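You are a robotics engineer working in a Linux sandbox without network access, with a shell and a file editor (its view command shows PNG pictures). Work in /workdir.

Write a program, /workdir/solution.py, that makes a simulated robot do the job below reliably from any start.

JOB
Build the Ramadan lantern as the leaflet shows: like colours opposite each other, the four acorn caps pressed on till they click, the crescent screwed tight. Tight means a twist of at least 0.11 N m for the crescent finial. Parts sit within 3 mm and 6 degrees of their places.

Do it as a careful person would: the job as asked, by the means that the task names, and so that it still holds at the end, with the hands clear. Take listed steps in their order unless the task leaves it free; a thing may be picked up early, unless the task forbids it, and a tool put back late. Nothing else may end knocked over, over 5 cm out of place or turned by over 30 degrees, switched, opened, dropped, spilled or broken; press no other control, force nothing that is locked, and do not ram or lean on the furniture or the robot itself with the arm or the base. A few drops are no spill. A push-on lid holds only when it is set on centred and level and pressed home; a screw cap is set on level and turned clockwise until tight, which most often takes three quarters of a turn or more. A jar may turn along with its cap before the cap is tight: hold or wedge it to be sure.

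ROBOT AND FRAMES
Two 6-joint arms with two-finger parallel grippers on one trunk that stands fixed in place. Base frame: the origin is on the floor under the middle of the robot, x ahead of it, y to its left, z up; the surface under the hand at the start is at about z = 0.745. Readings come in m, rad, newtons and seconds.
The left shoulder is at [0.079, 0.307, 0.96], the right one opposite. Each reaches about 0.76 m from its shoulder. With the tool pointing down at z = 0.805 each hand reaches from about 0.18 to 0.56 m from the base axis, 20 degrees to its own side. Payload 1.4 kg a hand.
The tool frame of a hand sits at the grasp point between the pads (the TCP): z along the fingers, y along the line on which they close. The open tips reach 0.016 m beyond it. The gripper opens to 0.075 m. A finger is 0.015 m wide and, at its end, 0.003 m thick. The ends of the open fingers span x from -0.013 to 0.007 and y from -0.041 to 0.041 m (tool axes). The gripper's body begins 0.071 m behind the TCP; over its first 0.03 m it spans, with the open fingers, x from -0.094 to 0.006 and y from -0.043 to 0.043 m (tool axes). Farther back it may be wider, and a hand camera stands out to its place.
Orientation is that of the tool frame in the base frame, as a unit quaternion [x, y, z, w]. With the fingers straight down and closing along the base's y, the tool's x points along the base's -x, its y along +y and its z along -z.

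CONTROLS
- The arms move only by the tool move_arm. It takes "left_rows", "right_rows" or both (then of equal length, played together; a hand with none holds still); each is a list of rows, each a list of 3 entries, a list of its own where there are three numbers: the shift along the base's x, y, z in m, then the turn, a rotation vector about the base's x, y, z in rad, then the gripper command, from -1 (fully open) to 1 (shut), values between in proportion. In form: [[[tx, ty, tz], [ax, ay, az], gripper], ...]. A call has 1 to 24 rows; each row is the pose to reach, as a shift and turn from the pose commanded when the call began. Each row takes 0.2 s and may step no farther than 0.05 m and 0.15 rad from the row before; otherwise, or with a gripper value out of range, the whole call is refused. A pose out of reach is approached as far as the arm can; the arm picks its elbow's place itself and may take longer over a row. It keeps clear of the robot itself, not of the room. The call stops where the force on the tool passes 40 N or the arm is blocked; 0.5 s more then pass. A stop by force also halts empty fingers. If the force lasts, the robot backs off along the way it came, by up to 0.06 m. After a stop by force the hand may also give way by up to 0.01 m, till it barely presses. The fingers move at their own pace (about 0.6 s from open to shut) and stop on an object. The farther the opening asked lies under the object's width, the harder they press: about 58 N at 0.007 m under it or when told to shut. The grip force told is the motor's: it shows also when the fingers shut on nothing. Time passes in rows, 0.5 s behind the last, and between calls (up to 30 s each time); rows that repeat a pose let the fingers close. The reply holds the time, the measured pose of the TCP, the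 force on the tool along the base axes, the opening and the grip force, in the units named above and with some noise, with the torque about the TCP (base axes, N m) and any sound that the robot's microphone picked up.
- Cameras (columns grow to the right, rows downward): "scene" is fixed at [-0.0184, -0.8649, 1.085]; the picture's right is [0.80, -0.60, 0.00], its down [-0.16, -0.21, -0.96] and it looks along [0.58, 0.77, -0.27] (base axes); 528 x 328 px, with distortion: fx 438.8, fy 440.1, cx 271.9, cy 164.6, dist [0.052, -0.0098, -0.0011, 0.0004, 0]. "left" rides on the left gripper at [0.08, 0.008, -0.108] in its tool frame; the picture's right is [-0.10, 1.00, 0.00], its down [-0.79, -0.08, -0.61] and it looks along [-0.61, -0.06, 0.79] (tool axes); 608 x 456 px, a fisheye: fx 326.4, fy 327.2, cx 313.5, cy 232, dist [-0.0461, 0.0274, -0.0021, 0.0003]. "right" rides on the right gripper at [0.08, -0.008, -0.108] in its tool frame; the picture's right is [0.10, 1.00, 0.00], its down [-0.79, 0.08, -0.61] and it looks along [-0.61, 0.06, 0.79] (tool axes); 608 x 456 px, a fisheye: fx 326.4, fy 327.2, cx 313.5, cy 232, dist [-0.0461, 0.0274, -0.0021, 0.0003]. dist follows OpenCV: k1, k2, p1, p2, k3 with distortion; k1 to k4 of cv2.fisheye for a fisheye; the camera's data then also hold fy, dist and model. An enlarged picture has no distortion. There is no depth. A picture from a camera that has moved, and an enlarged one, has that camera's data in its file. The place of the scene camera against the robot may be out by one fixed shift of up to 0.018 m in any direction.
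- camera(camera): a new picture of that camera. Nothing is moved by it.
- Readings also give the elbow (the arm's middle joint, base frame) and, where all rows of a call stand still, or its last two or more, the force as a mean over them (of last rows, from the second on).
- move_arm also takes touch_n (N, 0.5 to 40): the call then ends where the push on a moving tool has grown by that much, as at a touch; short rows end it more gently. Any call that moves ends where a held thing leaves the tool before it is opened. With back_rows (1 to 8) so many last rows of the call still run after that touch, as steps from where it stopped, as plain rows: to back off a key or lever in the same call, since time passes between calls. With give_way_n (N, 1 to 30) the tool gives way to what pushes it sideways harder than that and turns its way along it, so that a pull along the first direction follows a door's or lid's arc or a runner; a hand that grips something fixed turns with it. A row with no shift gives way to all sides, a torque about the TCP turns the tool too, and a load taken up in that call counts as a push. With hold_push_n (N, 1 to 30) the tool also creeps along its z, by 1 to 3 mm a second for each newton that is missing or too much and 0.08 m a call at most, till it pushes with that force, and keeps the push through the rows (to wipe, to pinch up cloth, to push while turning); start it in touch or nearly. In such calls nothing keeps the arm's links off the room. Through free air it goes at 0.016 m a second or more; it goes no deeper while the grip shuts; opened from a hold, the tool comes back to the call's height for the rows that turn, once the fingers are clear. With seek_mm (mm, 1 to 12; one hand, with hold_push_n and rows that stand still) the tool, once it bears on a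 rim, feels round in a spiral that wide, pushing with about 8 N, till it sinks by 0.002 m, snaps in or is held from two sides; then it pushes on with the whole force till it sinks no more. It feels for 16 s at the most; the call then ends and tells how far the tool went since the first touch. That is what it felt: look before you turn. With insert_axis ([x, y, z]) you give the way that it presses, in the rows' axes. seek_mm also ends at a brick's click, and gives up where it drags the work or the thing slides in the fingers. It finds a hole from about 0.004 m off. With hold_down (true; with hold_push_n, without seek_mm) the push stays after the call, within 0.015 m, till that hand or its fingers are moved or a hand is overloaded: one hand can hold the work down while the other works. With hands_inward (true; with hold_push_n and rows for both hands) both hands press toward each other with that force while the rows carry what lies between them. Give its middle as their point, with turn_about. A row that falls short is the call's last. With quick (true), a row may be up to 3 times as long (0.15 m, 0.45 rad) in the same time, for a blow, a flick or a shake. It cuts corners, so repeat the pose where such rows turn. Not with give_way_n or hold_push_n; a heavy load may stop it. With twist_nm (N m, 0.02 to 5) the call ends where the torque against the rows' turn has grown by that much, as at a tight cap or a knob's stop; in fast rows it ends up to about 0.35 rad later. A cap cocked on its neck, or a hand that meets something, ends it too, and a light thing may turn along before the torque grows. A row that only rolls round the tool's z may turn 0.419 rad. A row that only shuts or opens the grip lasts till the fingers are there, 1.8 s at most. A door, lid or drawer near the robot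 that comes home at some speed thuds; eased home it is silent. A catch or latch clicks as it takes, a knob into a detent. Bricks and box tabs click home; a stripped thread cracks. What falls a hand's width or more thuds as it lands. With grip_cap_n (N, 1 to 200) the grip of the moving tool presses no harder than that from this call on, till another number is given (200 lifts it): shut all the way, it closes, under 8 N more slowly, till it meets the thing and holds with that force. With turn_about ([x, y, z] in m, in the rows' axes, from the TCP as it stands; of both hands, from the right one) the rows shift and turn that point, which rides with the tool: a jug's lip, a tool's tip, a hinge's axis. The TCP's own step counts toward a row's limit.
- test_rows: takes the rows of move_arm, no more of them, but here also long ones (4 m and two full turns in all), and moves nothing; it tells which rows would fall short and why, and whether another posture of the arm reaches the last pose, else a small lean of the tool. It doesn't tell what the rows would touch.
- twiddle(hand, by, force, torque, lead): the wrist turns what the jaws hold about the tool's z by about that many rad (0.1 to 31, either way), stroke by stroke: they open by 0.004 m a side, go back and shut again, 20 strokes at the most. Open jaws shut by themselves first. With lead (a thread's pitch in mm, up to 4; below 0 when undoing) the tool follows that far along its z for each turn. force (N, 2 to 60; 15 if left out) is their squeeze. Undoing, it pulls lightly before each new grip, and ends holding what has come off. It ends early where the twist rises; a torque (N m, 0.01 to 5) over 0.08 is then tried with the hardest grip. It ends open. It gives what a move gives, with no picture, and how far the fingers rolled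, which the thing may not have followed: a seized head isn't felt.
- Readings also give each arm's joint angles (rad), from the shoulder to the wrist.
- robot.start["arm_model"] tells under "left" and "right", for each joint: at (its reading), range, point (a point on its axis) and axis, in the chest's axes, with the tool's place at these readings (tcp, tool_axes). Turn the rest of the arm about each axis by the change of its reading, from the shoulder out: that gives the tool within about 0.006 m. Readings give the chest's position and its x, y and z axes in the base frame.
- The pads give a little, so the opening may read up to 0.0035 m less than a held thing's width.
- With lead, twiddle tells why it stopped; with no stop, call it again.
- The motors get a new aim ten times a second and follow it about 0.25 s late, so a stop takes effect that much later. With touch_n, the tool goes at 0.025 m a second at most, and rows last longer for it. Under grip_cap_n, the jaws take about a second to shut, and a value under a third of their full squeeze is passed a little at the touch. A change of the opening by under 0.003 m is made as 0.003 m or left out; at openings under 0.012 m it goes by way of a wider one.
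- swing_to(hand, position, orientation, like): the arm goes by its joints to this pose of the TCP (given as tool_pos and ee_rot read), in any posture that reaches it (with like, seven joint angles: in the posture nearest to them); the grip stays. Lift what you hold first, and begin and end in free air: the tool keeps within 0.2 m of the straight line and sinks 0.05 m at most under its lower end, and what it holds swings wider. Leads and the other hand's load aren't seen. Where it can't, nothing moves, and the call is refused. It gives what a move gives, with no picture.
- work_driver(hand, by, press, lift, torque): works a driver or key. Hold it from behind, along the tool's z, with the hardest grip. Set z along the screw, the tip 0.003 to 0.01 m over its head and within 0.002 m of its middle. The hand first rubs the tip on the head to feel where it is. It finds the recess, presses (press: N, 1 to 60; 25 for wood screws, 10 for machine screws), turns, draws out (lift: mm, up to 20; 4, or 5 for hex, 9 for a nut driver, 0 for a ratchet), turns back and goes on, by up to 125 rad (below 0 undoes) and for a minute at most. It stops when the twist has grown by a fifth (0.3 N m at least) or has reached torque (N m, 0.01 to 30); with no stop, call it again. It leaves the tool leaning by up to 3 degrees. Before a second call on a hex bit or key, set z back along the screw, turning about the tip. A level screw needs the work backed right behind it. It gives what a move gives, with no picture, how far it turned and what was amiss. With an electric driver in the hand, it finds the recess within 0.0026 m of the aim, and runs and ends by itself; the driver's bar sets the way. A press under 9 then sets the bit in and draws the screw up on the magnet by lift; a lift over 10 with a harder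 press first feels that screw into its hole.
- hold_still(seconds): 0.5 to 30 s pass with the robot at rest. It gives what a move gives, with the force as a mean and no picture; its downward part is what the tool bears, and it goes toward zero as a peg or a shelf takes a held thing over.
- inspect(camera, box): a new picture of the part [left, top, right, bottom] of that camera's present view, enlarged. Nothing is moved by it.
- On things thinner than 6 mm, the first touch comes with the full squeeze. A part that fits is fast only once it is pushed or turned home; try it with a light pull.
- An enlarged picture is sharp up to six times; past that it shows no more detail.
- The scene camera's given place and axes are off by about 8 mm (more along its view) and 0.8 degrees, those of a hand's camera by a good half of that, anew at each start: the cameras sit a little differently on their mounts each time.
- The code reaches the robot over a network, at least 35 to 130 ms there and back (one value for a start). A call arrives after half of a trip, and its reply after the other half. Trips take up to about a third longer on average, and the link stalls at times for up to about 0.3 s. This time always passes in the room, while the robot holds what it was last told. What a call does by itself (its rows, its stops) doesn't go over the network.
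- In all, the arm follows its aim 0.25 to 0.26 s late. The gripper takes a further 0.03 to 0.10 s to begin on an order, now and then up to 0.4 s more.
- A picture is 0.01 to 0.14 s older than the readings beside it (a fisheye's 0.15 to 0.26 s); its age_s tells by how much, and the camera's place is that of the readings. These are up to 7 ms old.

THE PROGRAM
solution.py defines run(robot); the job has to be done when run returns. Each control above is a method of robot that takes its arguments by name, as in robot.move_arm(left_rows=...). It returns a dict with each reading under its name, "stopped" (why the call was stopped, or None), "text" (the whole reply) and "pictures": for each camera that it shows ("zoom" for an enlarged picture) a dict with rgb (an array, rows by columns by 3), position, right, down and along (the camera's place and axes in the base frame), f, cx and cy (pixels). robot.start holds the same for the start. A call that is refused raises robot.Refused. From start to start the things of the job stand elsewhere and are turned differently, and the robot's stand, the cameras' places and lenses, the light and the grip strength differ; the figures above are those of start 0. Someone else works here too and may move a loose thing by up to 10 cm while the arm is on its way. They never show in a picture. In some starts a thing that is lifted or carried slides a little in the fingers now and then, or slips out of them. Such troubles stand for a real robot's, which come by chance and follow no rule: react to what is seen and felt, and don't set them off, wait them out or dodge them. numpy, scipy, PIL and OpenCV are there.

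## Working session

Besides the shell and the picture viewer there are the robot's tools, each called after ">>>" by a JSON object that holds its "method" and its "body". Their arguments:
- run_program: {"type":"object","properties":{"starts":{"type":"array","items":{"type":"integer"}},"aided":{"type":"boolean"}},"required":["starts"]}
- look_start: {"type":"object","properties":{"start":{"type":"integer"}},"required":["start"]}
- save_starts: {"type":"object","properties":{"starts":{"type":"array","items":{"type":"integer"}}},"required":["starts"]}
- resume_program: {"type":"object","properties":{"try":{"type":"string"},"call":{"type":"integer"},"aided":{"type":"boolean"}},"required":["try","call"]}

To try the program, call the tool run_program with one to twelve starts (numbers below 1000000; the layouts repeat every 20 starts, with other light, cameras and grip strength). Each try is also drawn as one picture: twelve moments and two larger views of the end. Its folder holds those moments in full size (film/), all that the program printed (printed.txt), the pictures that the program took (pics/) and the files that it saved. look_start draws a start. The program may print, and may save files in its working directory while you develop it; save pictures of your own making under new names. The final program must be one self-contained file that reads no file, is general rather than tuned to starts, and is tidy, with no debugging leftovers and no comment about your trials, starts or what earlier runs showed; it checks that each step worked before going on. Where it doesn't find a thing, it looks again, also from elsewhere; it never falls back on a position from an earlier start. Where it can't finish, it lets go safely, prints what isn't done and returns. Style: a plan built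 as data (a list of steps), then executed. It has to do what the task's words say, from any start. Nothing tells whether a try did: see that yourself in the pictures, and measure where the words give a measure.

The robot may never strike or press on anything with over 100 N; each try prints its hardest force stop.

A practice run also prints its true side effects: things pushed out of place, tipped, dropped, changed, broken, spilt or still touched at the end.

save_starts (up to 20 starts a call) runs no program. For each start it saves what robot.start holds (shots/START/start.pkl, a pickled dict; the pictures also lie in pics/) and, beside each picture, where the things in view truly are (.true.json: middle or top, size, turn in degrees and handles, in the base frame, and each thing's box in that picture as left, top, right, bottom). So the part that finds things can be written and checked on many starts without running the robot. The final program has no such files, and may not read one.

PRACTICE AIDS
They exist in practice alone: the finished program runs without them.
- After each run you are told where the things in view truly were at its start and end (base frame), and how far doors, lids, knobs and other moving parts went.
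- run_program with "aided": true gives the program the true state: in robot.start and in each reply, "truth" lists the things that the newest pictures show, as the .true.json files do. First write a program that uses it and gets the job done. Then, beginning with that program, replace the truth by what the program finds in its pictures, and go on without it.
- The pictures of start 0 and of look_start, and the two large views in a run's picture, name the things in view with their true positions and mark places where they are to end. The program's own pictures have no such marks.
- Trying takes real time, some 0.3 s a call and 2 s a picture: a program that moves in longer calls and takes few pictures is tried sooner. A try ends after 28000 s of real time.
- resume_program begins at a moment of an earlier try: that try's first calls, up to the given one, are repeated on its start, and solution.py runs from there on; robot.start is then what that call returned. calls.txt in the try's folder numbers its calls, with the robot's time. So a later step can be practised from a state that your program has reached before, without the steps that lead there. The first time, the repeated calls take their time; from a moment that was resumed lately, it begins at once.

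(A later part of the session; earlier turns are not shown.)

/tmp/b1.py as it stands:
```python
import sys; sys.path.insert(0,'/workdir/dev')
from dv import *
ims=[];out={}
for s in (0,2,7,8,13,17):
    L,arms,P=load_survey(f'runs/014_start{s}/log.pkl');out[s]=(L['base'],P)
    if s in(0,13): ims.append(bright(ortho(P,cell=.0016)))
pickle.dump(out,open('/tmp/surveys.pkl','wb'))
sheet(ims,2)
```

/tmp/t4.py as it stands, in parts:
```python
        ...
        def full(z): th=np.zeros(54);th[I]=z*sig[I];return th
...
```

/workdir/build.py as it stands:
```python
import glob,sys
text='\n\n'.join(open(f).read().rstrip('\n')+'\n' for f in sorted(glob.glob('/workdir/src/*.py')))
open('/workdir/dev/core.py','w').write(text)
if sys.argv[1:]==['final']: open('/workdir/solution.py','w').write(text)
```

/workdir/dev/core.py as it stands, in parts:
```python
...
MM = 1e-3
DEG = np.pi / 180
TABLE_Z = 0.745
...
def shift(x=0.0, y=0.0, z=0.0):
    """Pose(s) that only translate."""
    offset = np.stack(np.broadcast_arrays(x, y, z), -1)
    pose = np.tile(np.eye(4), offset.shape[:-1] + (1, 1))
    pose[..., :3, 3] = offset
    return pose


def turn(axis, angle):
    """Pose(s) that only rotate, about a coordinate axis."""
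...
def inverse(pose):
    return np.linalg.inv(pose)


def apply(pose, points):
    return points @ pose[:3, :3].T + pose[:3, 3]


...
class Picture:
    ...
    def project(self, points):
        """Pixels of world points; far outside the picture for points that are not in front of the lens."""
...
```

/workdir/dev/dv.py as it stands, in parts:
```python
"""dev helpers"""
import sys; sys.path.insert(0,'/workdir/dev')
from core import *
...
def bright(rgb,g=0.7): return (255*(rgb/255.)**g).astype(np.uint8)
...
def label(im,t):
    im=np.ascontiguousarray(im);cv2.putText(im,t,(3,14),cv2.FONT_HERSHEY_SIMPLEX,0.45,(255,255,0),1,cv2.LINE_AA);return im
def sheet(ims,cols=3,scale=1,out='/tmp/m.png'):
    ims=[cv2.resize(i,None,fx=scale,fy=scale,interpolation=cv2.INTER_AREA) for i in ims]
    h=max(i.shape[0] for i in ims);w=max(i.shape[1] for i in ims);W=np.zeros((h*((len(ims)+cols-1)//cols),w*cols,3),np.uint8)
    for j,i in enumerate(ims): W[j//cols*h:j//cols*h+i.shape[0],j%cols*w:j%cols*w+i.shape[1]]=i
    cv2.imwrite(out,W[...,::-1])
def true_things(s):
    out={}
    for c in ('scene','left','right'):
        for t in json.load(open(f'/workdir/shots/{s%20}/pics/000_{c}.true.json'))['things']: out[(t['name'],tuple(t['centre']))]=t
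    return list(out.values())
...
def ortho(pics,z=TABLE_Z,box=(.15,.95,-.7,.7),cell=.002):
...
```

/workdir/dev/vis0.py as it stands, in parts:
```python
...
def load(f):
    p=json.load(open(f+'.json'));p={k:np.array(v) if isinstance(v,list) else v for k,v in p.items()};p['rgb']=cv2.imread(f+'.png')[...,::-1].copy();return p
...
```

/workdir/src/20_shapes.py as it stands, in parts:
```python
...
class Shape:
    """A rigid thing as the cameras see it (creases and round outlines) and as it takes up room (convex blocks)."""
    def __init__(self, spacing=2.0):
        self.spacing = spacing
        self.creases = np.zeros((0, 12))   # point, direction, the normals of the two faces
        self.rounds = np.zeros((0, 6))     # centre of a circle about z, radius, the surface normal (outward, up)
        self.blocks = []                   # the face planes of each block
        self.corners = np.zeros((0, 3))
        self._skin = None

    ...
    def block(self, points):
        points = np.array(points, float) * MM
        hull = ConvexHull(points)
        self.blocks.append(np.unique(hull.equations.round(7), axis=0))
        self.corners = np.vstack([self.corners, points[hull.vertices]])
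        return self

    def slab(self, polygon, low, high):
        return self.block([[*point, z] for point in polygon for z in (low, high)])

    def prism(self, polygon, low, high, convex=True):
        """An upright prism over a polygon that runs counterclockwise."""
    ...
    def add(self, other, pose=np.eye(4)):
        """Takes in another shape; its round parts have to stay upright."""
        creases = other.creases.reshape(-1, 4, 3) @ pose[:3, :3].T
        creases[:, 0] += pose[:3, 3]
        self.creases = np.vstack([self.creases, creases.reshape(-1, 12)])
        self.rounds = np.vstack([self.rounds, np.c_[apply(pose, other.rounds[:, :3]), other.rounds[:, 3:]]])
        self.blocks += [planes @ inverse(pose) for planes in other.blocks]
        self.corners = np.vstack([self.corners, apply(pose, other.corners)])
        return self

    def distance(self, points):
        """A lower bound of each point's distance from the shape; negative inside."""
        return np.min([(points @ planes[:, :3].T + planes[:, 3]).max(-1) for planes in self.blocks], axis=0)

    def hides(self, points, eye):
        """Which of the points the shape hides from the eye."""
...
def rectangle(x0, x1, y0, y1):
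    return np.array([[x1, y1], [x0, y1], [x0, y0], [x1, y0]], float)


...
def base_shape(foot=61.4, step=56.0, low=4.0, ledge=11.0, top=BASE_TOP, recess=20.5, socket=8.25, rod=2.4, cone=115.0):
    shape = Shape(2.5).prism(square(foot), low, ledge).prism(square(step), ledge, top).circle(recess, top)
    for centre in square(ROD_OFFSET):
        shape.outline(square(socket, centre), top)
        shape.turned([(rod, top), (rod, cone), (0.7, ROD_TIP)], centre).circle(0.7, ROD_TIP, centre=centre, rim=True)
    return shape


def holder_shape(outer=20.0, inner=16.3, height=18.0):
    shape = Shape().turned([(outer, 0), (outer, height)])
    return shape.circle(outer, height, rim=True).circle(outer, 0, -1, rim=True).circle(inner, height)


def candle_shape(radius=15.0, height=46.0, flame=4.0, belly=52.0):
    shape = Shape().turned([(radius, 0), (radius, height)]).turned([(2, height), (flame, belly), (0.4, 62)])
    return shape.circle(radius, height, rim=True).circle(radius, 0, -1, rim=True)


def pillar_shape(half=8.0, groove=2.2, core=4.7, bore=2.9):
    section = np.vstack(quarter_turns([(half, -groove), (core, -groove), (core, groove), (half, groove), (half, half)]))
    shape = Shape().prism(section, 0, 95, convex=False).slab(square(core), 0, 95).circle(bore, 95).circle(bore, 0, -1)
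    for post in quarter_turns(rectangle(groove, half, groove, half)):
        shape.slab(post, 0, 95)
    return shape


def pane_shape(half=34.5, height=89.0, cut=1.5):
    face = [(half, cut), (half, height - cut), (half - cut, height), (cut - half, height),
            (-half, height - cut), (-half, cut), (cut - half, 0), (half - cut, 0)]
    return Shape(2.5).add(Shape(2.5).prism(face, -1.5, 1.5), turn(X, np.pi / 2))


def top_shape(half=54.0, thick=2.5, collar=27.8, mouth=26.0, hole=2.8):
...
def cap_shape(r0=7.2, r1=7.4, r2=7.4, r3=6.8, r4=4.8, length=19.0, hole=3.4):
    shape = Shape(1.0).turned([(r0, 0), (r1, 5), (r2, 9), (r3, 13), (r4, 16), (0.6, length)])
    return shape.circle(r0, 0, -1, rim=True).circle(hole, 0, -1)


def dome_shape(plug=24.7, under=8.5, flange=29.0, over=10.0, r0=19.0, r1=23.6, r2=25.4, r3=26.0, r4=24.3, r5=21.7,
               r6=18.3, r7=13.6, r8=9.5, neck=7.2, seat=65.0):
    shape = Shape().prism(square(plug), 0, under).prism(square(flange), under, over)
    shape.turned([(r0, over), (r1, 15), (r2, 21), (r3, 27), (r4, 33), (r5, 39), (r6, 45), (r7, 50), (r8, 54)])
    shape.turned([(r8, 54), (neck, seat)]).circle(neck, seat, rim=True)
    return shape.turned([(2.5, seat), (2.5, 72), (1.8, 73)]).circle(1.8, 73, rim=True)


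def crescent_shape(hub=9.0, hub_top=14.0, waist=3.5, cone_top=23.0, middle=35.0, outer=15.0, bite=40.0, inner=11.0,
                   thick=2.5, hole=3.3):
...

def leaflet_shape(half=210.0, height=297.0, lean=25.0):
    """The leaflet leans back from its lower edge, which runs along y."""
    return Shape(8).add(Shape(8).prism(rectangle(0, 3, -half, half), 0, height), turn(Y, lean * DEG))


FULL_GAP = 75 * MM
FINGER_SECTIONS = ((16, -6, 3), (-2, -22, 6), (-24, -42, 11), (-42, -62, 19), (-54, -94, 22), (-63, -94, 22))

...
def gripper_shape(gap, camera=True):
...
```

View /tmp/m.png

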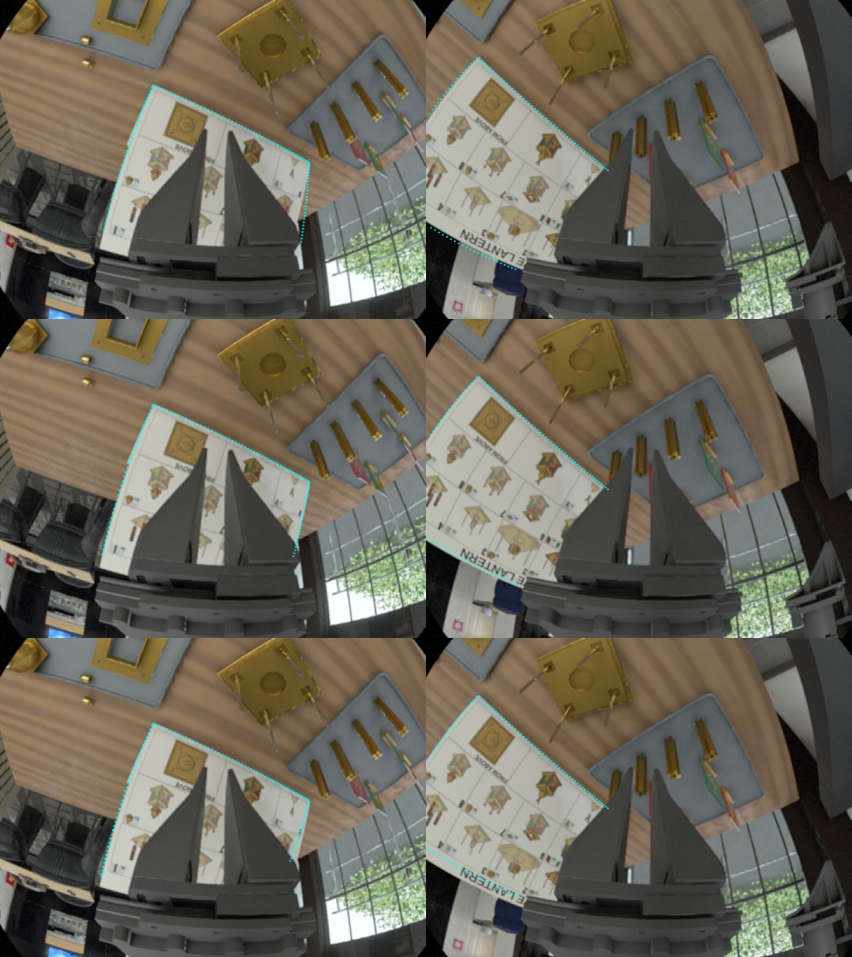

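```bash
cd /workdir; python3 - <<'EOF'
s=open('src/20_shapes.py').read()
s=s.replace("lean=25.0","lean=28.0")
s=s.replace("""        self.blocks = []                   # the face planes of each block
        self.corners = np.zeros((0, 3))
""","""        self.blocks = []                   # the face planes and the corners of each block
""")
s=s.replace("""        self.blocks.append(np.unique(hull.equations.round(7), axis=0))
        self.corners = np.vstack([self.corners, points[hull.vertices]])
""","""        self.blocks.append((np.unique(hull.equations.round(7), axis=0), points[hull.vertices]))
""")
s=s.replace("""        self.blocks += [planes @ inverse(pose) for planes in other.blocks]
        self.corners = np.vstack([self.corners, apply(pose, other.corners)])
        return self
""","""        self.blocks += [(planes @ inverse(pose), apply(pose, corners)) for planes, corners in other.blocks]
        return self

    @property
    def corners(self):
        return np.vstack([corners for _, corners in self.blocks])
""")
s=s.replace("for planes in self.blocks","for planes, _ in self.blocks")
s=s.replace('''def leaflet_shape(''','''def tray_shape(half_x, half_y):
    """The rim of a tray."""
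    shape = Shape()
    for sign in (1, -1):
        shape.slab(sign * rectangle(half_x - 9, half_x, -half_y, half_y), 0, 11)
        shape.slab(sign * rectangle(-half_x, half_x, half_y - 9, half_y), 0, 11)
    return shape


def leaflet_shape(''')
open('src/20_shapes.py','w').write(s)
EOF
cat > src/55_survey.py <<'EOF'
# ---------------------------------------------------------------------------- finding things

WOOD, GREY, BRASS, RED, GREEN, PALE, UNSEEN = range(7)
USUAL_WOOD = np.array([4.42, 0.38, 0.47])
AREA_LOW, AREA_SIZE = np.array([0.12, -0.78]), np.array([0.72, 1.56])
TRAY_FLOOR = 5 * MM


def materials(picture):
    """Labels each pixel by its colour, which is judged against that of the table's wood."""
    features = picture.features
    woodlike = (np.abs(features - USUAL_WOOD) < (0.8, 0.22, 0.27)).all(2)
    wood = np.median(features[woodlike], axis=0) if woodlike.sum() > 3000 else USUAL_WOOD
    light, red, yellow = np.moveaxis(features - wood, 2, 0)
    tests = {GREEN: red < -0.72, RED: red - 0.5 * np.maximum(yellow, 0) > 0.35, BRASS: yellow > 0.27, UNSEEN: light < -0.75,
             PALE: (red < -0.17) & (light + 1.5 * (yellow + 0.46) > 0.58), GREY: red + yellow < -0.45}
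    return np.select(list(tests.values()), list(tests), WOOD).astype(np.uint8)


@dataclass
class Table:
    """The table's near and side edges, and its trays as (pose, half sizes)."""
    near: float = 0.2
    right: float = -0.45
    left: float = 0.45
    trays: list = field(default_factory=list)

    def floor(self, points, margin=0.0):
        """The height of what lies under the points."""
        on_tray = np.zeros(points.shape[:-1], bool)
        for pose, half in self.trays:
            on_tray |= (np.abs((points[..., :2] - pose[:2, 3]) @ pose[:2, :2]) < half + margin).all(-1)
        return TABLE_Z + TRAY_FLOOR * on_tray


class Survey:
    """Finds things by their colour and bulk in wide pictures taken from several places."""

    def __init__(self, pictures, table):
        self.pictures, self.table = pictures, table
        self.labels = [materials(picture) for picture in pictures]
        for picture, labels in zip(pictures, self.labels):
            self.blank(picture, labels, picture.gripper, picture.tool, 9)

    @staticmethod
    def blank(picture, labels, shape, pose, margin):
        for _, corners in shape.blocks:
            corners = apply(pose, corners[::1 + len(corners) // 50])
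            pixels = picture.project(((corners[:, None] + corners) / 2).reshape(-1, 3))
            hull = cv2.convexHull(pixels.round().astype(np.int32))
            cv2.fillConvexPoly(labels, hull, UNSEEN)
            cv2.polylines(labels, [hull], True, UNSEEN, 2 * margin + 1)

    def explain(self, shape, pose):
        """Leaves a thing that is known out of what follows."""
        for picture, labels in zip(self.pictures, self.labels):
            self.blank(picture, labels, shape, pose, 2)

    def votes(self, height, cell, colours, contrary):
        """For each cell of a grid at that height over the floor: how many views show the colours, and how many the contrary."""
        coarse = np.round(AREA_SIZE / cell / 4).astype(int)
        places = AREA_LOW + (np.moveaxis(np.indices(coarse), 0, -1) + 0.5) * 4 * cell
        points = np.dstack([places, self.table.floor(places) + height])
        size = tuple(4 * coarse[::-1])
        code = np.zeros((UNSEEN + 1, 2), np.float32)
        code[colours, 0] = code[contrary, 1] = 1
        total = 0
        for picture, labels in zip(self.pictures, self.labels):
            pixels = cv2.resize(picture.project(points).astype(np.float32), size)
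            nearness = (0.7 - np.linalg.norm(points - picture.camera[:3, 3], axis=2)) / 0.25
            weight = cv2.resize(nearness.clip(0, 1).astype(np.float32), size)
            total = total + cv2.remap(code[labels], pixels, None, cv2.INTER_LINEAR) * weight[..., None]
        return total[..., 0], total[..., 1]

    def map_table(self):
        """The table with its trays; None if too little of it is in view."""
        cell = 3 * MM
        wood, grey = self.votes(2 * MM, cell, [WOOD], [GREY])
        regions, count = ndimage.label(ndimage.binary_opening(wood > grey + 0.05, iterations=2))
        sizes = np.bincount(regions.ravel(), minlength=2)[1:] * cell ** 2
        if sizes.max() < 0.08:
            return None
        top = cv2.fillConvexPoly(np.zeros(wood.shape, np.uint8),
                                 cv2.convexHull(np.argwhere(regions == sizes.argmax() + 1)[:, ::-1].astype(np.int32)), 1)
        near = int(np.percentile(top[:, top.any(0)].argmax(0), 50))
        band = top[near + 15:near + 120]
        right, left = np.median(band.argmax(1)), band.shape[1] - np.median(band[:, ::-1].argmax(1))
        table = Table(AREA_LOW[0] + near * cell, AREA_LOW[1] + right * cell, AREA_LOW[1] + left * cell)
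        regions, count = ndimage.label(ndimage.binary_opening((grey > wood) & ndimage.binary_erosion(top, iterations=6), iterations=3))
        for index in range(1, count + 1):
            cells = np.argwhere(regions == index).astype(np.float32)
            centre, size, angle = cv2.minAreaRect(cells)
            if len(cells) * cell ** 2 > 0.03 and len(cells) > 0.6 * size[0] * size[1]:
                pose = shift(*(AREA_LOW + (np.array(centre) + 0.5) * cell), TABLE_Z) @ turn(Z, angle * DEG)
                table.trays.append((pose, np.array(size) * cell / 2))
        return table

    def find(self, kind, rests, count, least=0.3):
        """The likeliest places of a kind of thing in these resting poses, best first, as (score, pose)."""
        found = []
        for rest in rests:
            heights, inside, outside = stencil(kind.shape, rest)
            reach = np.linalg.norm(inside[:, :2], axis=1).max()
            cell = 2 * MM if reach < 0.05 else 3 * MM if reach < 0.1 else 6 * MM
            votes = [self.votes(height, cell, [kind.colour], [WOOD, GREY]) for height in heights]
            pad = int(reach / cell) + 8
            filled = np.pad([yes / (yes + 3 * no + 0.4) for yes, no in votes], ((0, 0), (pad, pad), (pad, pad)))
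            near = ndimage.maximum_filter(filled.mean(0), 2 * int(np.linalg.norm(inside[:, :2], axis=1).min() / cell) + 1)
            cells = np.argwhere(near[pad:-pad, pad:-pad] > 0.2) + pad
            period = kind.period if rest[2, 2] > 0.99 else 2 * np.pi
            yaws = np.arange(0, period, min(1.5 * cell / reach, 0.2)) if period else [0.0]
            flat, centres = filled.ravel(), np.ravel_multi_index((0, *cells.T), filled.shape)
            points = np.vstack([inside, outside])
            signs = np.r_[np.full(len(inside), 1 / len(inside)), np.full(len(outside), -1 / len(outside))]
            scores = np.zeros((len(yaws), len(cells)))
            for row, yaw in enumerate(yaws):
                steps = np.rint(points[:, :2] @ turn(Z, yaw)[:2, :2].T / cell).astype(int)
                offsets = (points[:, 2].astype(int) * filled.shape[1] + steps[:, 0]) * filled.shape[2] + steps[:, 1]
                scores[row] = flat[centres[:, None] + offsets] @ signs
            best = scores.max(0)
            for index in np.argsort(-best)[:400]:
                place = AREA_LOW + (cells[index] - pad + 0.5) * cell
                pose = shift(*place, self.table.floor(place)) @ turn(Z, yaws[scores[:, index].argmax()]) @ rest
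                found.append((best[index], pose))
        chosen = []
        for score, pose in sorted(found, key=lambda entry: -entry[0]):
            if score > least and len(chosen) < count and all(
                    np.linalg.norm(kind.middle(pose) - kind.middle(other)) > kind.spacing for _, other in chosen):
                chosen.append((score, pose))
        return chosen


def stencil(shape, rest):
    """Some levels through a resting shape, with points (x, y, level's number) in it and points beside it."""
    corners = apply(rest, shape.corners)
    top = min(corners[:, 2].max(), 0.1)
    bottom = np.sort(corners[:, 2])[0].clip(0)
    heights = np.r_[bottom + 1.5 * MM] if np.ptp(corners[:, 2]) < 0.0165 and rest[2, 2] > 0.99 or top < 6 * MM else \
        np.r_[0.3, 0.55] * top if top < 0.03 else np.r_[0.08, 0.14, 0.35, 0.6, 0.85] * top
    random = np.random.default_rng(0)
    low, high = corners[:, :2].min(0) - 12 * MM, corners[:, :2].max(0) + 12 * MM
    points = np.c_[random.uniform(low, high, (12000, 2)), random.integers(len(heights), size=12000)]
    places = np.c_[points[:, :2], heights[points[:, 2].astype(int)]]
    local = inverse(rest)
    distance = shape.distance(apply(local, places))
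    over = shape.hides(apply(local, places), apply(local, np.array([0, 0, -10.0])))
    inside = points[distance < max(-1.5 * MM, 0.4 * distance.min())]
    return heights, inside[:90], points[(distance > 3 * MM) & (distance < 8 * MM) & ~over][:90]
EOF
cat > src/25_kinds.py <<'EOF'
EOF
rm src/25_kinds.py
cat > src/57_kinds.py <<'EOF'
# ---------------------------------------------------------------------------- the parts

@dataclass(eq=False)
class Kind:
    """A kind of thing. It looks the same after a turn by period about its z (0: after any turn)."""
    name: str
    colour: int
    shape: Shape
    period: float
    count: int
    spacing: float
    rests: list

    def middle(self, pose):
        corners = self.shape.corners
        return apply(pose, (corners.min(0) + corners.max(0)) / 2)


def resting(shape, orientation):
    """The pose in which a shape, turned so, lies on the plane z = 0 around the origin."""
    corners = apply(orientation, shape.corners)
    low, high = corners.min(0), corners.max(0)
    return shift(-(low[0] + high[0]) / 2, -(low[1] + high[1]) / 2, -low[2]) @ orientation


def make_kind(name, colour, shape, period, count, spacing, *orientations):
    return Kind(name, colour, shape, period * DEG, count, spacing * MM, [resting(shape, each) for each in orientations])


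UPRIGHT, LYING = np.eye(4), turn(X, 90 * DEG)
LEAFLET = Kind("leaflet", PALE, leaflet_shape(), 2 * np.pi, 1, 0.2, [UPRIGHT])
BASE = Kind("base", BRASS, base_shape(), np.pi / 2, 1, 0.1, [UPRIGHT])
HOLDER = make_kind("candle holder", BRASS, holder_shape(), 0, 1, 30, UPRIGHT)
CANDLE = make_kind("candle", PALE, candle_shape(), 0, 1, 25, UPRIGHT, LYING)
PILLAR = make_kind("pillar", BRASS, pillar_shape(), 90, 4, 16, UPRIGHT, LYING)
RED_PANE = make_kind("red pane", RED, pane_shape(), 180, 2, 40, UPRIGHT, LYING)
GREEN_PANE = make_kind("green pane", GREEN, RED_PANE.shape, 180, 2, 40, UPRIGHT, LYING)
TOP = make_kind("top plate", BRASS, top_shape(), 90, 1, 80, UPRIGHT)
CAP = make_kind("acorn cap", BRASS, cap_shape(), 0, 4, 13, LYING, UPRIGHT)
DOME = make_kind("dome", BRASS, dome_shape(), 90, 1, 40, UPRIGHT)
CRESCENT = make_kind("crescent", BRASS, crescent_shape(), 180, 1, 25, turn(X, 100 * DEG))
LARGEST_FIRST = (LEAFLET, BASE, TOP, DOME, RED_PANE, GREEN_PANE, PILLAR, HOLDER, CANDLE, CRESCENT, CAP)
EOF
python3 build.py
cat > /tmp/b3.py <<'EOF'
import sys; sys.path.insert(0,'/workdir/dev')
from dv import *
S=pickle.load(open('/tmp/surveys.pkl','rb'));ims=[];res={}
for s,(base,P) in S.items():
    for p in P: p.gripper=gripper_shape(.012,False)
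    t=time.time();sv=Survey(P,Table());sv.table=sv.map_table();T=true_things(s);im=bright(ortho(P,cell=.002,box=(.15,.8,-.7,.7)))
    tb=sv.table;line=f'{s} table {tb.near:.3f} {tb.right:.3f} {tb.left:.3f} {[np.round(h*2,3).tolist() for _,h in tb.trays]}\n  ';res[s]=[]
    px=lambda q:np.c_[(.7-q[:,1])/.002,(.8-q[:,0])/.002]
    for M,h in tb.trays: cv2.polylines(im,[px(apply(M,np.c_[rectangle(-h[0],h[0],-h[1],h[1]),np.zeros(4)])).round().astype(np.int32)],True,(255,0,255))
    for k in LARGEST_FIRST:
        F=sv.find(k,k.rests[:1],k.count+1,0.05);line+=' '+k.name[:7]+':'
        for i,(sc,M) in enumerate(F):
            if i<k.count:
                sv.explain(k.shape,M);res[s].append((k.name,M));c=k.middle(M);d=min(np.linalg.norm(c[:2]-np.array(t['centre'][:2])) for t in T)
                line+=f'{sc:.2f}({d*1e3:.0f}) '
                for q in px(apply(M,k.shape.creases[::3,:3])): im[int(q[1])%325,int(q[0])%700]=(0,255,255)
            else: line+=f'[{sc:.2f}]'
    print(line,round(time.time()-t,1));ims.append(im)
sheet(ims,2);pickle.dump(res,open('/tmp/found.pkl','wb'))
EOF
rm -f /tmp/m.png; python3 /tmp/b3.py
```

```text
0 table 0.207 -0.636 0.477 [[0.297, 0.318], [0.294, 0.312]]
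   leaflet:0.35(79) [0.25] base:0.77(2) [0.51] top pla:0.82(2) [0.35] dome:0.72(2) [0.49] red pan:0.33(7)  green p:0.36(6) 0.18(6)  pillar:0.74(0) 0.71(2) 0.71(2) 0.68(2) [0.38] candle :0.85(1) [0.39] candle:0.50(3) [0.33] crescen:0.70(55) [0.63] acorn c:0.83(4) 0.79(3) 0.79(4) 0.73(47) [0.58] 7.8
2 table 0.255 -0.453 0.669 [[0.317, 0.295], [0.298, 0.316]]
   leaflet:0.27(157) [0.26] base:0.77(4) [0.47] top pla:0.77(3) [0.26] dome:0.76(4) [0.43] red pan:0.39(4) 0.34(22) [0.27] green p:0.42(3) 0.39(9) [0.31] pillar:0.65(1) 0.55(1) 0.54(3) 0.52(6) [0.33] candle :0.84(4) [0.36] candle:0.44(331) [0.42] crescen:0.73(73) [0.61] acorn c:0.84(8) 0.78(55) 0.74(4) 0.71(10) [0.26] 7.9
7 table 0.147 -0.573 0.528 [[0.298, 0.318], [0.32, 0.295]]
   leaflet:0.29(135) [0.25] base:0.80(2) [0.49] top pla:0.80(2) [0.39] dome:0.81(1) [0.45] red pan:0.19(2) 0.14(244) [0.13] green p:0.31(9) 0.22(4) [0.18] pillar:0.70(1) 0.65(3) 0.56(1) 0.54(4) [0.36] candle :0.86(1) [0.39] candle:0.54(2) [0.34] crescen:0.72(48) [0.56] acorn c:0.85(77) 0.83(2) 0.78(3) 0.78(6) [0.50] 7.7
8 table 0.156 -0.573 0.528 [[0.318, 0.299], [0.297, 0.312]]
   leaflet:0.32(111) [0.26] base:0.81(2) [0.53] top pla:0.82(4) [0.30] dome:0.82(3) [0.50] red pan:0.17(21) 0.12(21) [0.10] green p:0.23(10) 0.19(11) [0.12] pillar:0.71(0) 0.69(3) 0.59(4) 0.54(8) [0.37] candle :0.87(3) [0.50] candle:0.48(6) [0.30] crescen:0.75(80) [0.61] acorn c:0.86(5) 0.81(42) 0.81(3) 0.73(3) [0.51] 7.2
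13 table 0.156 -0.426 0.675 [[0.297, 0.316], [0.296, 0.318]]
   leaflet:0.37(123) [0.26] base:0.77(4) [0.41] top pla:0.81(2) [0.31] dome:0.83(1) [0.50] red pan:0.36(17) 0.32(6) [0.27] green p:0.34(7) 0.29(2) [0.28] pillar:0.51(1) 0.43(4) 0.41(6) 0.39(5) [0.34] candle :0.86(1) [0.42] candle:0.52(5) [0.35] crescen:0.76(78) [0.62] acorn c:0.84(3) 0.82(2) 0.81(38) 0.73(1) [0.60] 7.5
17 table 0.207 -0.483 0.624 [[0.306, 0.315], [0.315, 0.297]]
   leaflet:0.31(105) [0.27] base:0.76(5) [0.43] top pla:0.83(1) [0.42] dome:0.80(3) [0.49] red pan:0.30(4) 0.19(19) [0.19] green p:0.31(11) 0.24(49) [0.18] pillar:0.69(3) 0.61(2) 0.58(4) 0.44(0) [0.32] candle :0.87(1) [0.37] candle:0.65(4) [0.37] crescen:0.66(64) [0.60] acorn c:0.84(1) 0.83(75) 0.76(3) 0.76(2) [0.39] 7.9
```

View /tmp/m.png

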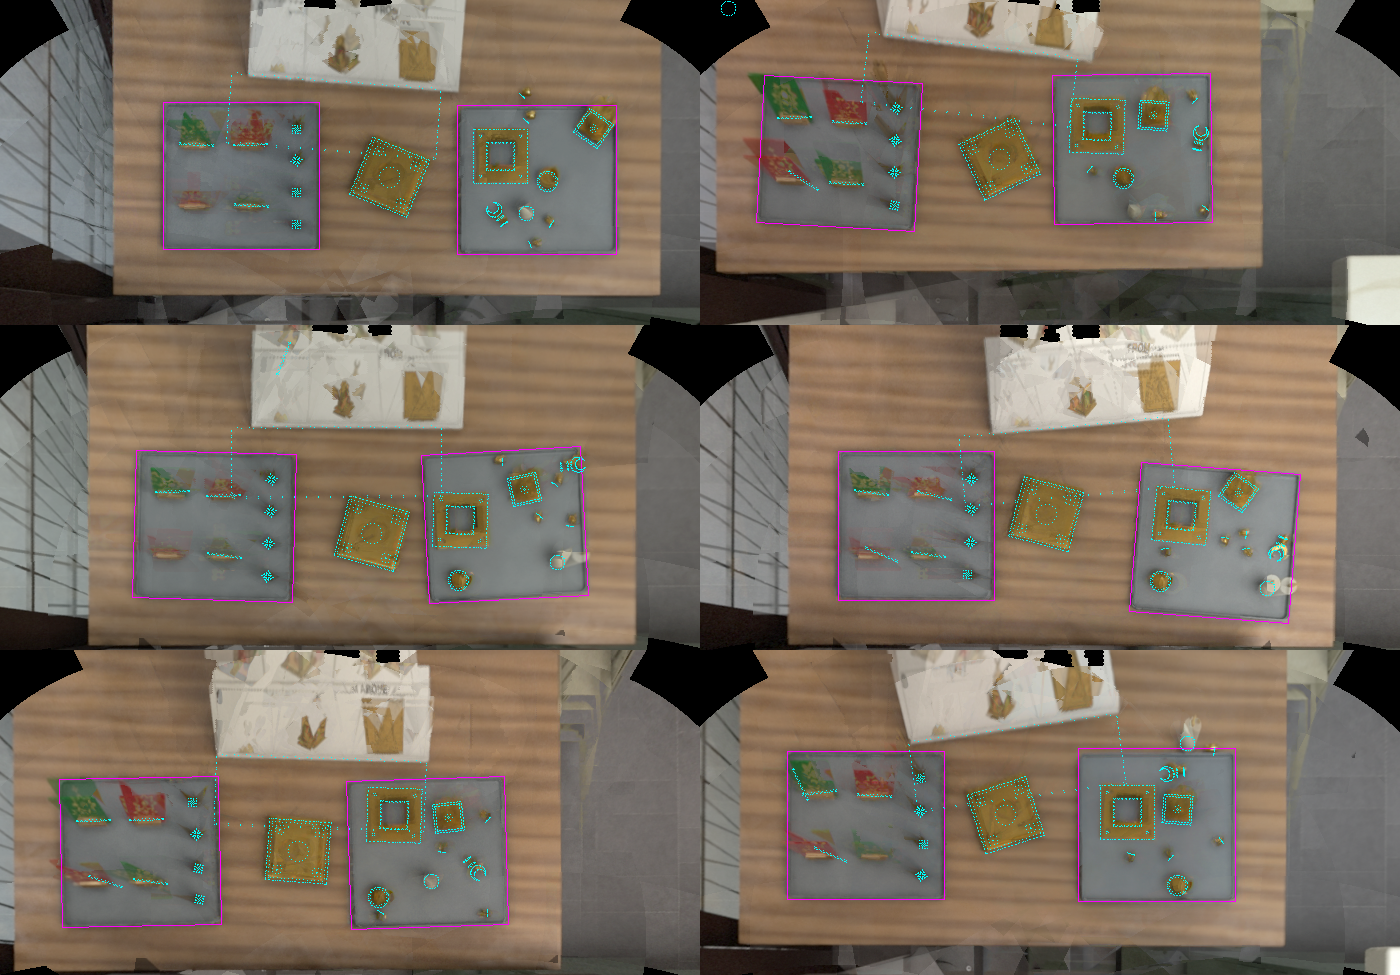

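```bash
cd /workdir; python3 - <<'EOF'
s=open('src/55_survey.py').read()
a=s.index("def stencil(")
s=s[:a]+'''def stencil(shape, rest):
    """Some levels through a resting shape, with points (x, y, level's number) on its surface and points beside it."""
    random = np.random.default_rng(0)
    skin = apply(rest, random.permutation(shape.skin))
    heights = np.unique((np.percentile(skin[:, 2], [7, 25, 45, 65, 88]) / (3 * MM)).round().clip(0.5)) * 3 * MM
    gaps = np.abs(skin[:, 2:] - heights)
    inside = np.c_[skin[:, :2], gaps.argmin(1)][gaps.min(1) < 3 * MM][:120]
    margin = 3 * MM + 0.01 * np.ptp(skin, axis=0).max()
    beside = random.uniform(skin[:, :2].min(0) - 4 * margin, skin[:, :2].max(0) + 4 * margin, (8000, 2))
    levels = random.integers(len(heights), size=len(beside))
    local = apply(inverse(rest), np.c_[beside, heights[levels]])
    distance = shape.distance(local)
    over = shape.hides(local, apply(inverse(rest), np.array([0, 0, -10.0])))
    return heights, inside, np.c_[beside, levels][(distance > margin) & (distance < 3 * margin) & ~over][:80]
'''
s=s.replace("yes / (yes + 3 * no + 0.4)","(yes - no) / (yes + no + 0.7)").replace("-1 / len(outside))","-0.4 / len(outside))").replace("pad = int(reach / cell) + 8","pad = int(np.linalg.norm(outside[:, :2], axis=1).max() / cell + reach / cell) + 2")
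s=s.replace("near = ndimage.maximum_filter(filled.mean(0), 2 * int(np.linalg.norm(inside[:, :2], axis=1).min() / cell) + 1)","hollow = np.linalg.norm(inside[:, :2], axis=1).min()\n            near = ndimage.maximum_filter(filled[np.bincount(inside[:, 2].astype(int)).argmax()], 2 * int(hollow / cell) + 1)").replace("pad:-pad] > 0.2","pad:-pad] > 0.1")
open('src/55_survey.py','w').write(s)
EOF
python3 build.py; rm -f /tmp/m.png; python3 /tmp/b3.py | grep -v table
```

```text
   leaflet:0.67(208)  base:1.09(2)  top pla:0.93(4) [0.08] dome:0.88(4)  red pan:0.46(12) 0.16(37)  green p:0.47(10) 0.22(38) [0.17] pillar:0.78(3) 0.73(4) 0.68(2) 0.68(3) [0.43] candle :0.67(6)  candle:0.57(1) [0.41] crescen:0.25(58)  acorn c:0.71(2) 0.54(4) 0.51(6) 0.43(49) [0.22] 8.8
   leaflet:0.61(281)  base:1.08(4)  top pla:0.96(3) [0.27] dome:0.89(6)  red pan:0.52(18) 0.52(5) [0.37] green p:0.61(1) 0.56(10) [0.45] pillar:0.67(2) 0.60(3) 0.48(6) 0.48(5) [0.22] candle :0.66(7)  candle:0.37(440) [0.36] crescen:0.32(73)  acorn c:0.54(51) 0.53(12) 0.44(6) 0.42(5)  8.2
   leaflet:0.70(256)  base:1.07(3)  top pla:0.99(2) [0.19] dome:0.94(2)  red pan:0.20(7)  green p:0.36(6) 0.24(4)  pillar:0.68(2) 0.64(1) 0.62(1) 0.56(2) [0.28] candle :0.68(1)  candle:0.52(2) [0.43] crescen:0.47(48) [0.06] acorn c:0.52(76) 0.52(5) 0.47(4) 0.42(5) [0.08] 8.4
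   leaflet:0.69(275)  base:1.09(2)  top pla:0.95(2) [0.26] dome:0.91(1)  red pan:0.20(12)  green p:0.33(11) 0.21(8)  pillar:0.69(2) 0.67(3) 0.60(2) 0.57(2) [0.24] candle :0.72(3)  candle:0.43(4) [0.20] crescen:0.41(80)  acorn c:0.59(3) 0.58(41) 0.55(4) 0.51(7)  8.3
   leaflet:0.71(232)  base:1.06(4)  top pla:0.99(2) [0.30] dome:0.95(3) [0.42] red pan:0.46(8) 0.33(17) [0.26] green p:0.53(10) 0.36(50) [0.34] pillar:0.51(5) 0.46(1) 0.45(2) 0.44(4) [0.36] candle :0.71(4)  candle:0.51(1) [0.39] crescen:0.42(77) [0.18] acorn c:0.60(36) 0.54(3) 0.51(1) 0.50(3) [0.34] 9.0
   leaflet:0.63(249)  base:1.08(5)  top pla:0.98(4) [0.36] dome:0.95(1)  red pan:0.33(4) 0.24(16) [0.11] green p:0.49(12) 0.36(44)  pillar:0.67(4) 0.62(3) 0.56(4) 0.48(3) [0.26] candle :0.70(3) [0.07] candle:0.55(4) [0.45] crescen:0.30(64) [0.21] acorn c:0.52(4) 0.51(77) 0.46(4) 0.43(3) [0.17] 8.4
```

View /tmp/m.png

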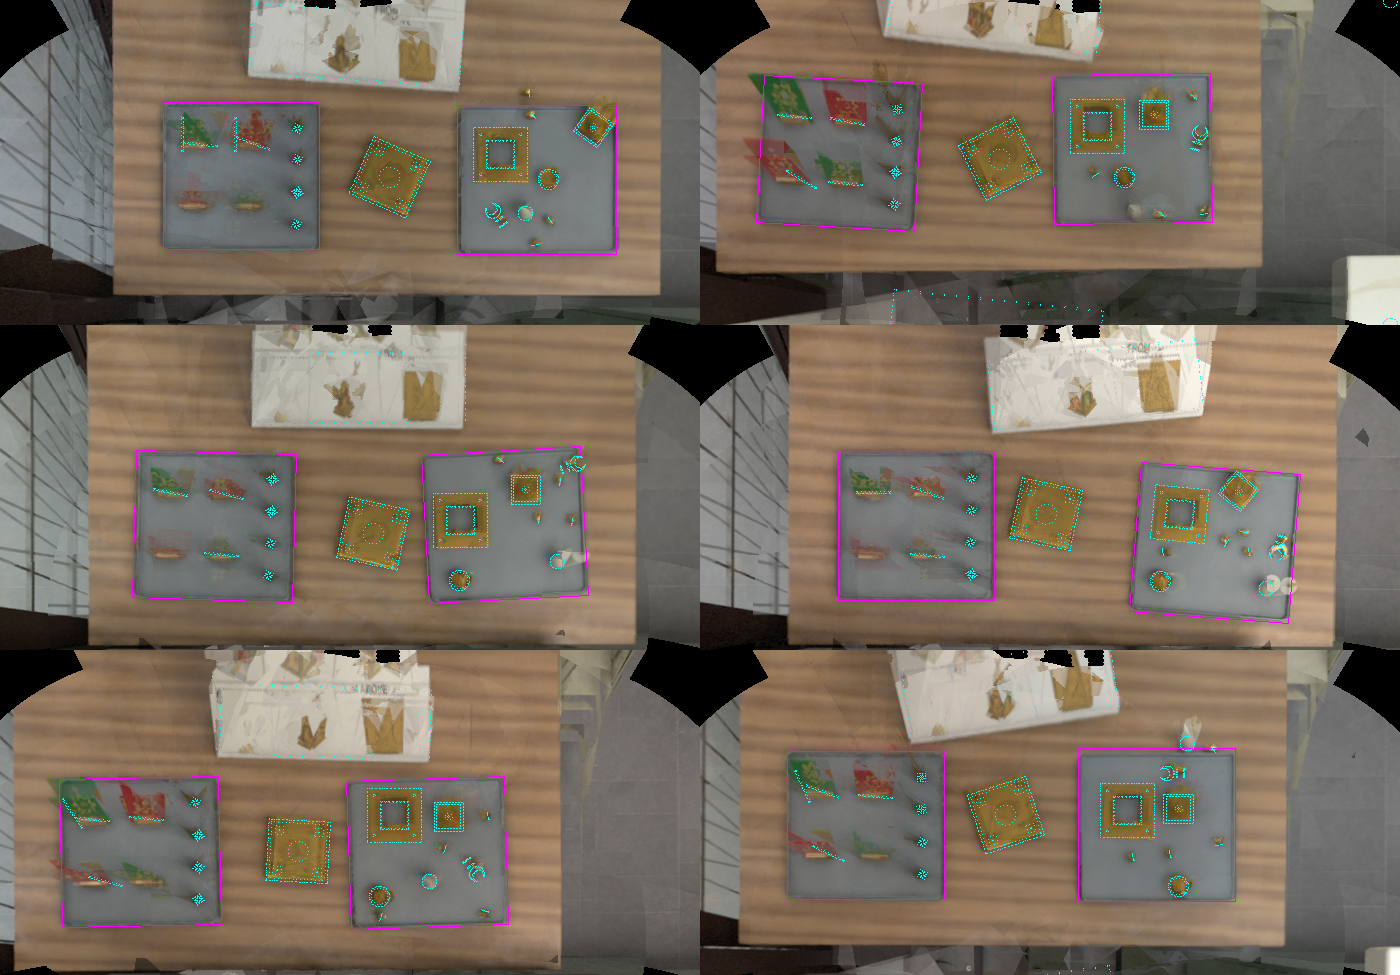

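```bash
cd /workdir; cat > /tmp/b4.py <<'EOF'
import sys; sys.path.insert(0,'/workdir/dev')
from dv import *
S=pickle.load(open('/tmp/surveys.pkl','rb'));ims=[]
pal=np.array([(120,80,40),(110,110,120),(255,220,0),(255,0,0),(0,255,0),(255,255,255),(0,0,0)],np.uint8)
for s,i in ((8,6),(8,8),(8,10),(2,0)):
    p=S[s][1][i];sv=Survey([p],Table());ims+=[bright(p.rgb)[:330],pal[sv.labels[0]][:330]]
sheet(ims[0::2]+ims[1::2],4,.75)
EOF
rm -f /tmp/m.png; python3 /tmp/b4.py
```

```text
Traceback (most recent call last):
  File "/tmp/b4.py", line 6, in <module>
    p=S[s][1][i];sv=Survey([p],Table());ims+=[bright(p.rgb)[:330],pal[sv.labels[0]][:330]]
                    ~~~~~~^^^^^^^^^^^^^
  File "/workdir/dev/core.py", line 807, in __init__
    self.blank(picture, labels, picture.gripper, picture.tool, 9)
    ~~~~~~~~~~^^^^^^^^^^^^^^^^^^^^^^^^^^^^^^^^^^^^^^^^^^^^^^^^^^^
  File "/workdir/dev/core.py", line 811, in blank
    for _, corners in shape.blocks:
        ^^^^^^^^^^
ValueError: too many values to unpack (expected 2)
```

View /tmp/m.png

```text
The path /tmp/m.png does not exist. Please provide a valid path.
```

```bash
cd /workdir; python3 /tmp/b1.py; rm -f /tmp/m.png; python3 /tmp/b4.py
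```

```text
(no output)
```

View /tmp/m.png

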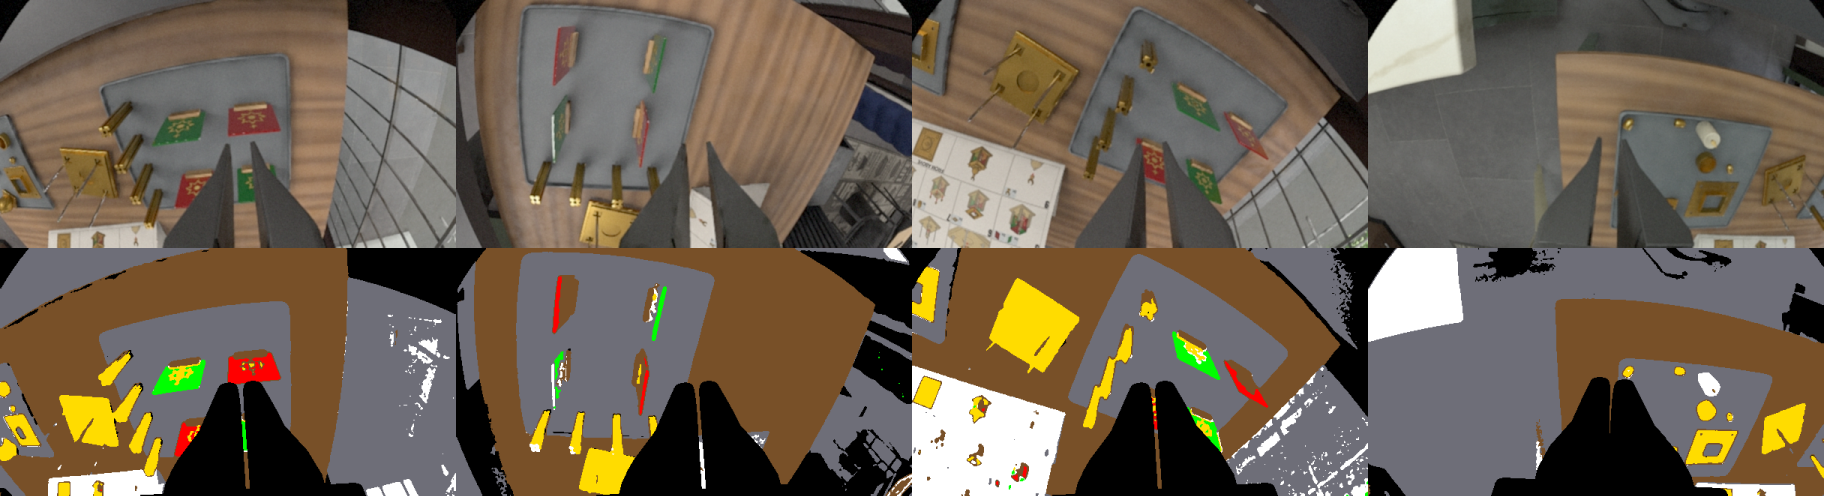

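```bash
cd /workdir; python3 - <<'EOF'
s=open('src/55_survey.py').read()
a=s.index("    tests = {");b=s.index("@dataclass\nclass Table")
s=s[:a]+'''    hue, warmth = red - yellow, red + yellow
    tests = {RED: hue > 0.24, GREEN: (hue < -0.25) & (red < -0.45), BRASS: (hue < -0.25) & (yellow > -0.1),
             UNSEEN: (light < -0.75) | (warmth > 0.35), PALE: (red < -0.17) & (light + 0.8 * warmth > -0.22),
             GREY: warmth < -0.45}
    return np.select(list(tests.values()), list(tests), WOOD).astype(np.uint8)


'''+s[b:]
s=s.replace("""            cells = np.argwhere(near[pad:-pad, pad:-pad] > 0.1) + pad
""","""            cells = np.argwhere(near[pad:-pad, pad:-pad] > 0.1)
            cells = cells[self.table.holds(AREA_LOW + cells * cell)] + pad
            if not len(cells):
                continue
""")
s=s.replace("""    def floor(self, points, margin=0.0):""","""    def holds(self, points, margin=0.0):
        x, y = points[..., 0], points[..., 1]
        return (x > self.near + margin) & (y > self.right + margin) & (y < self.left - margin)

    def floor(self, points, margin=0.0):""")
open('src/55_survey.py','w').write(s)
s=open('src/20_shapes.py').read()
s=s.replace('''    return Shape(8).add(Shape(8).prism(rectangle(0, 3, -half, half), 0, height), turn(Y, lean * DEG))
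''','''    return Shape(8).add(Shape(8).prism(rectangle(0, 3, -half, half), 0, height), turn(Y, lean * DEG))


LEAFLET_PROP = Shape().block([(x, y, z) for x, z in ((-8, 0), (190, 0), (135, 270)) for y in (-220, 220)])
''')
open('src/20_shapes.py','w').write(s)
EOF
sed -i 's/sv.explain(k.shape,M)/sv.explain(LEAFLET_PROP if k is LEAFLET else k.shape,M)/' /tmp/b3.py
python3 build.py; rm -f /tmp/m.png; python3 /tmp/b3.py | grep -v table; python3 /tmp/b4.py
```

```text
   leaflet:0.65(208)  base:1.10(2)  top pla:1.00(4) [0.12] dome:0.88(2)  red pan:0.67(6) 0.40(345) [0.31] green p:0.67(6) 0.64(2)  pillar:0.82(3) 0.81(3) 0.80(3) 0.77(2) [0.44] candle :0.78(3)  candle:0.57(1)  crescen:0.41(57) [0.26] acorn c:0.78(2) 0.74(6) 0.71(2) 0.66(49) [0.23] 7.3
   leaflet:0.59(281)  base:1.10(4)  top pla:1.03(6) [0.28] dome:0.90(4)  red pan:0.66(5) 0.59(22) [0.45] green p:0.74(1) 0.65(8) [0.49] pillar:0.72(2) 0.70(1) 0.65(4) 0.63(5) [0.24] candle :0.75(6)  candle:0.38(8) [0.22] crescen:0.48(73) [0.09] acorn c:0.75(51) 0.71(11) 0.66(8) 0.65(6) [0.13] 6.4
   leaflet:0.69(248)  base:1.09(3)  top pla:1.05(2) [0.21] dome:0.96(2)  red pan:0.60(6) 0.45(6) [0.42] green p:0.71(4) 0.70(5)  pillar:0.77(1) 0.75(1) 0.74(3) 0.68(2) [0.33] candle :0.83(1) [0.12] candle:0.55(2)  crescen:0.60(51) [0.31] acorn c:0.72(77) 0.70(5) 0.69(5) 0.63(6) [0.11] 6.5
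   leaflet:0.68(275)  base:1.10(2)  top pla:1.03(4) [0.29] dome:0.94(1)  red pan:0.51(9) 0.47(382) [0.43] green p:0.66(4) 0.66(8)  pillar:0.78(2) 0.76(2) 0.75(2) 0.70(3) [0.29] candle :0.85(3) [0.15] candle:0.48(4)  crescen:0.58(80) [0.16] acorn c:0.77(40) 0.75(1) 0.73(3) 0.71(1) [0.15] 6.6
   leaflet:0.70(232)  base:1.08(4)  top pla:1.07(2) [0.32] dome:0.97(3) [0.48] red pan:0.63(6) 0.56(12) [0.39] green p:0.62(6) 0.55(4) [0.40] pillar:0.70(3) 0.62(2) 0.62(1) 0.61(4) [0.19] candle :0.79(4) [0.15] candle:0.51(1)  crescen:0.58(79) [0.31] acorn c:0.73(38) 0.71(2) 0.69(1) 0.62(2) [0.17] 7.0
   leaflet:0.64(249)  base:1.10(4)  top pla:1.04(1) [0.42] dome:0.96(1)  red pan:0.60(6) 0.54(6) [0.48] green p:0.65(11) 0.59(1) [0.35] pillar:0.77(3) 0.73(2) 0.70(3) 0.65(3) [0.28] candle :0.83(3)  candle:0.58(4) [0.21] crescen:0.48(64) [0.15] acorn c:0.71(73) 0.69(2) 0.61(2) 0.60(2) [0.09] 6.7
```

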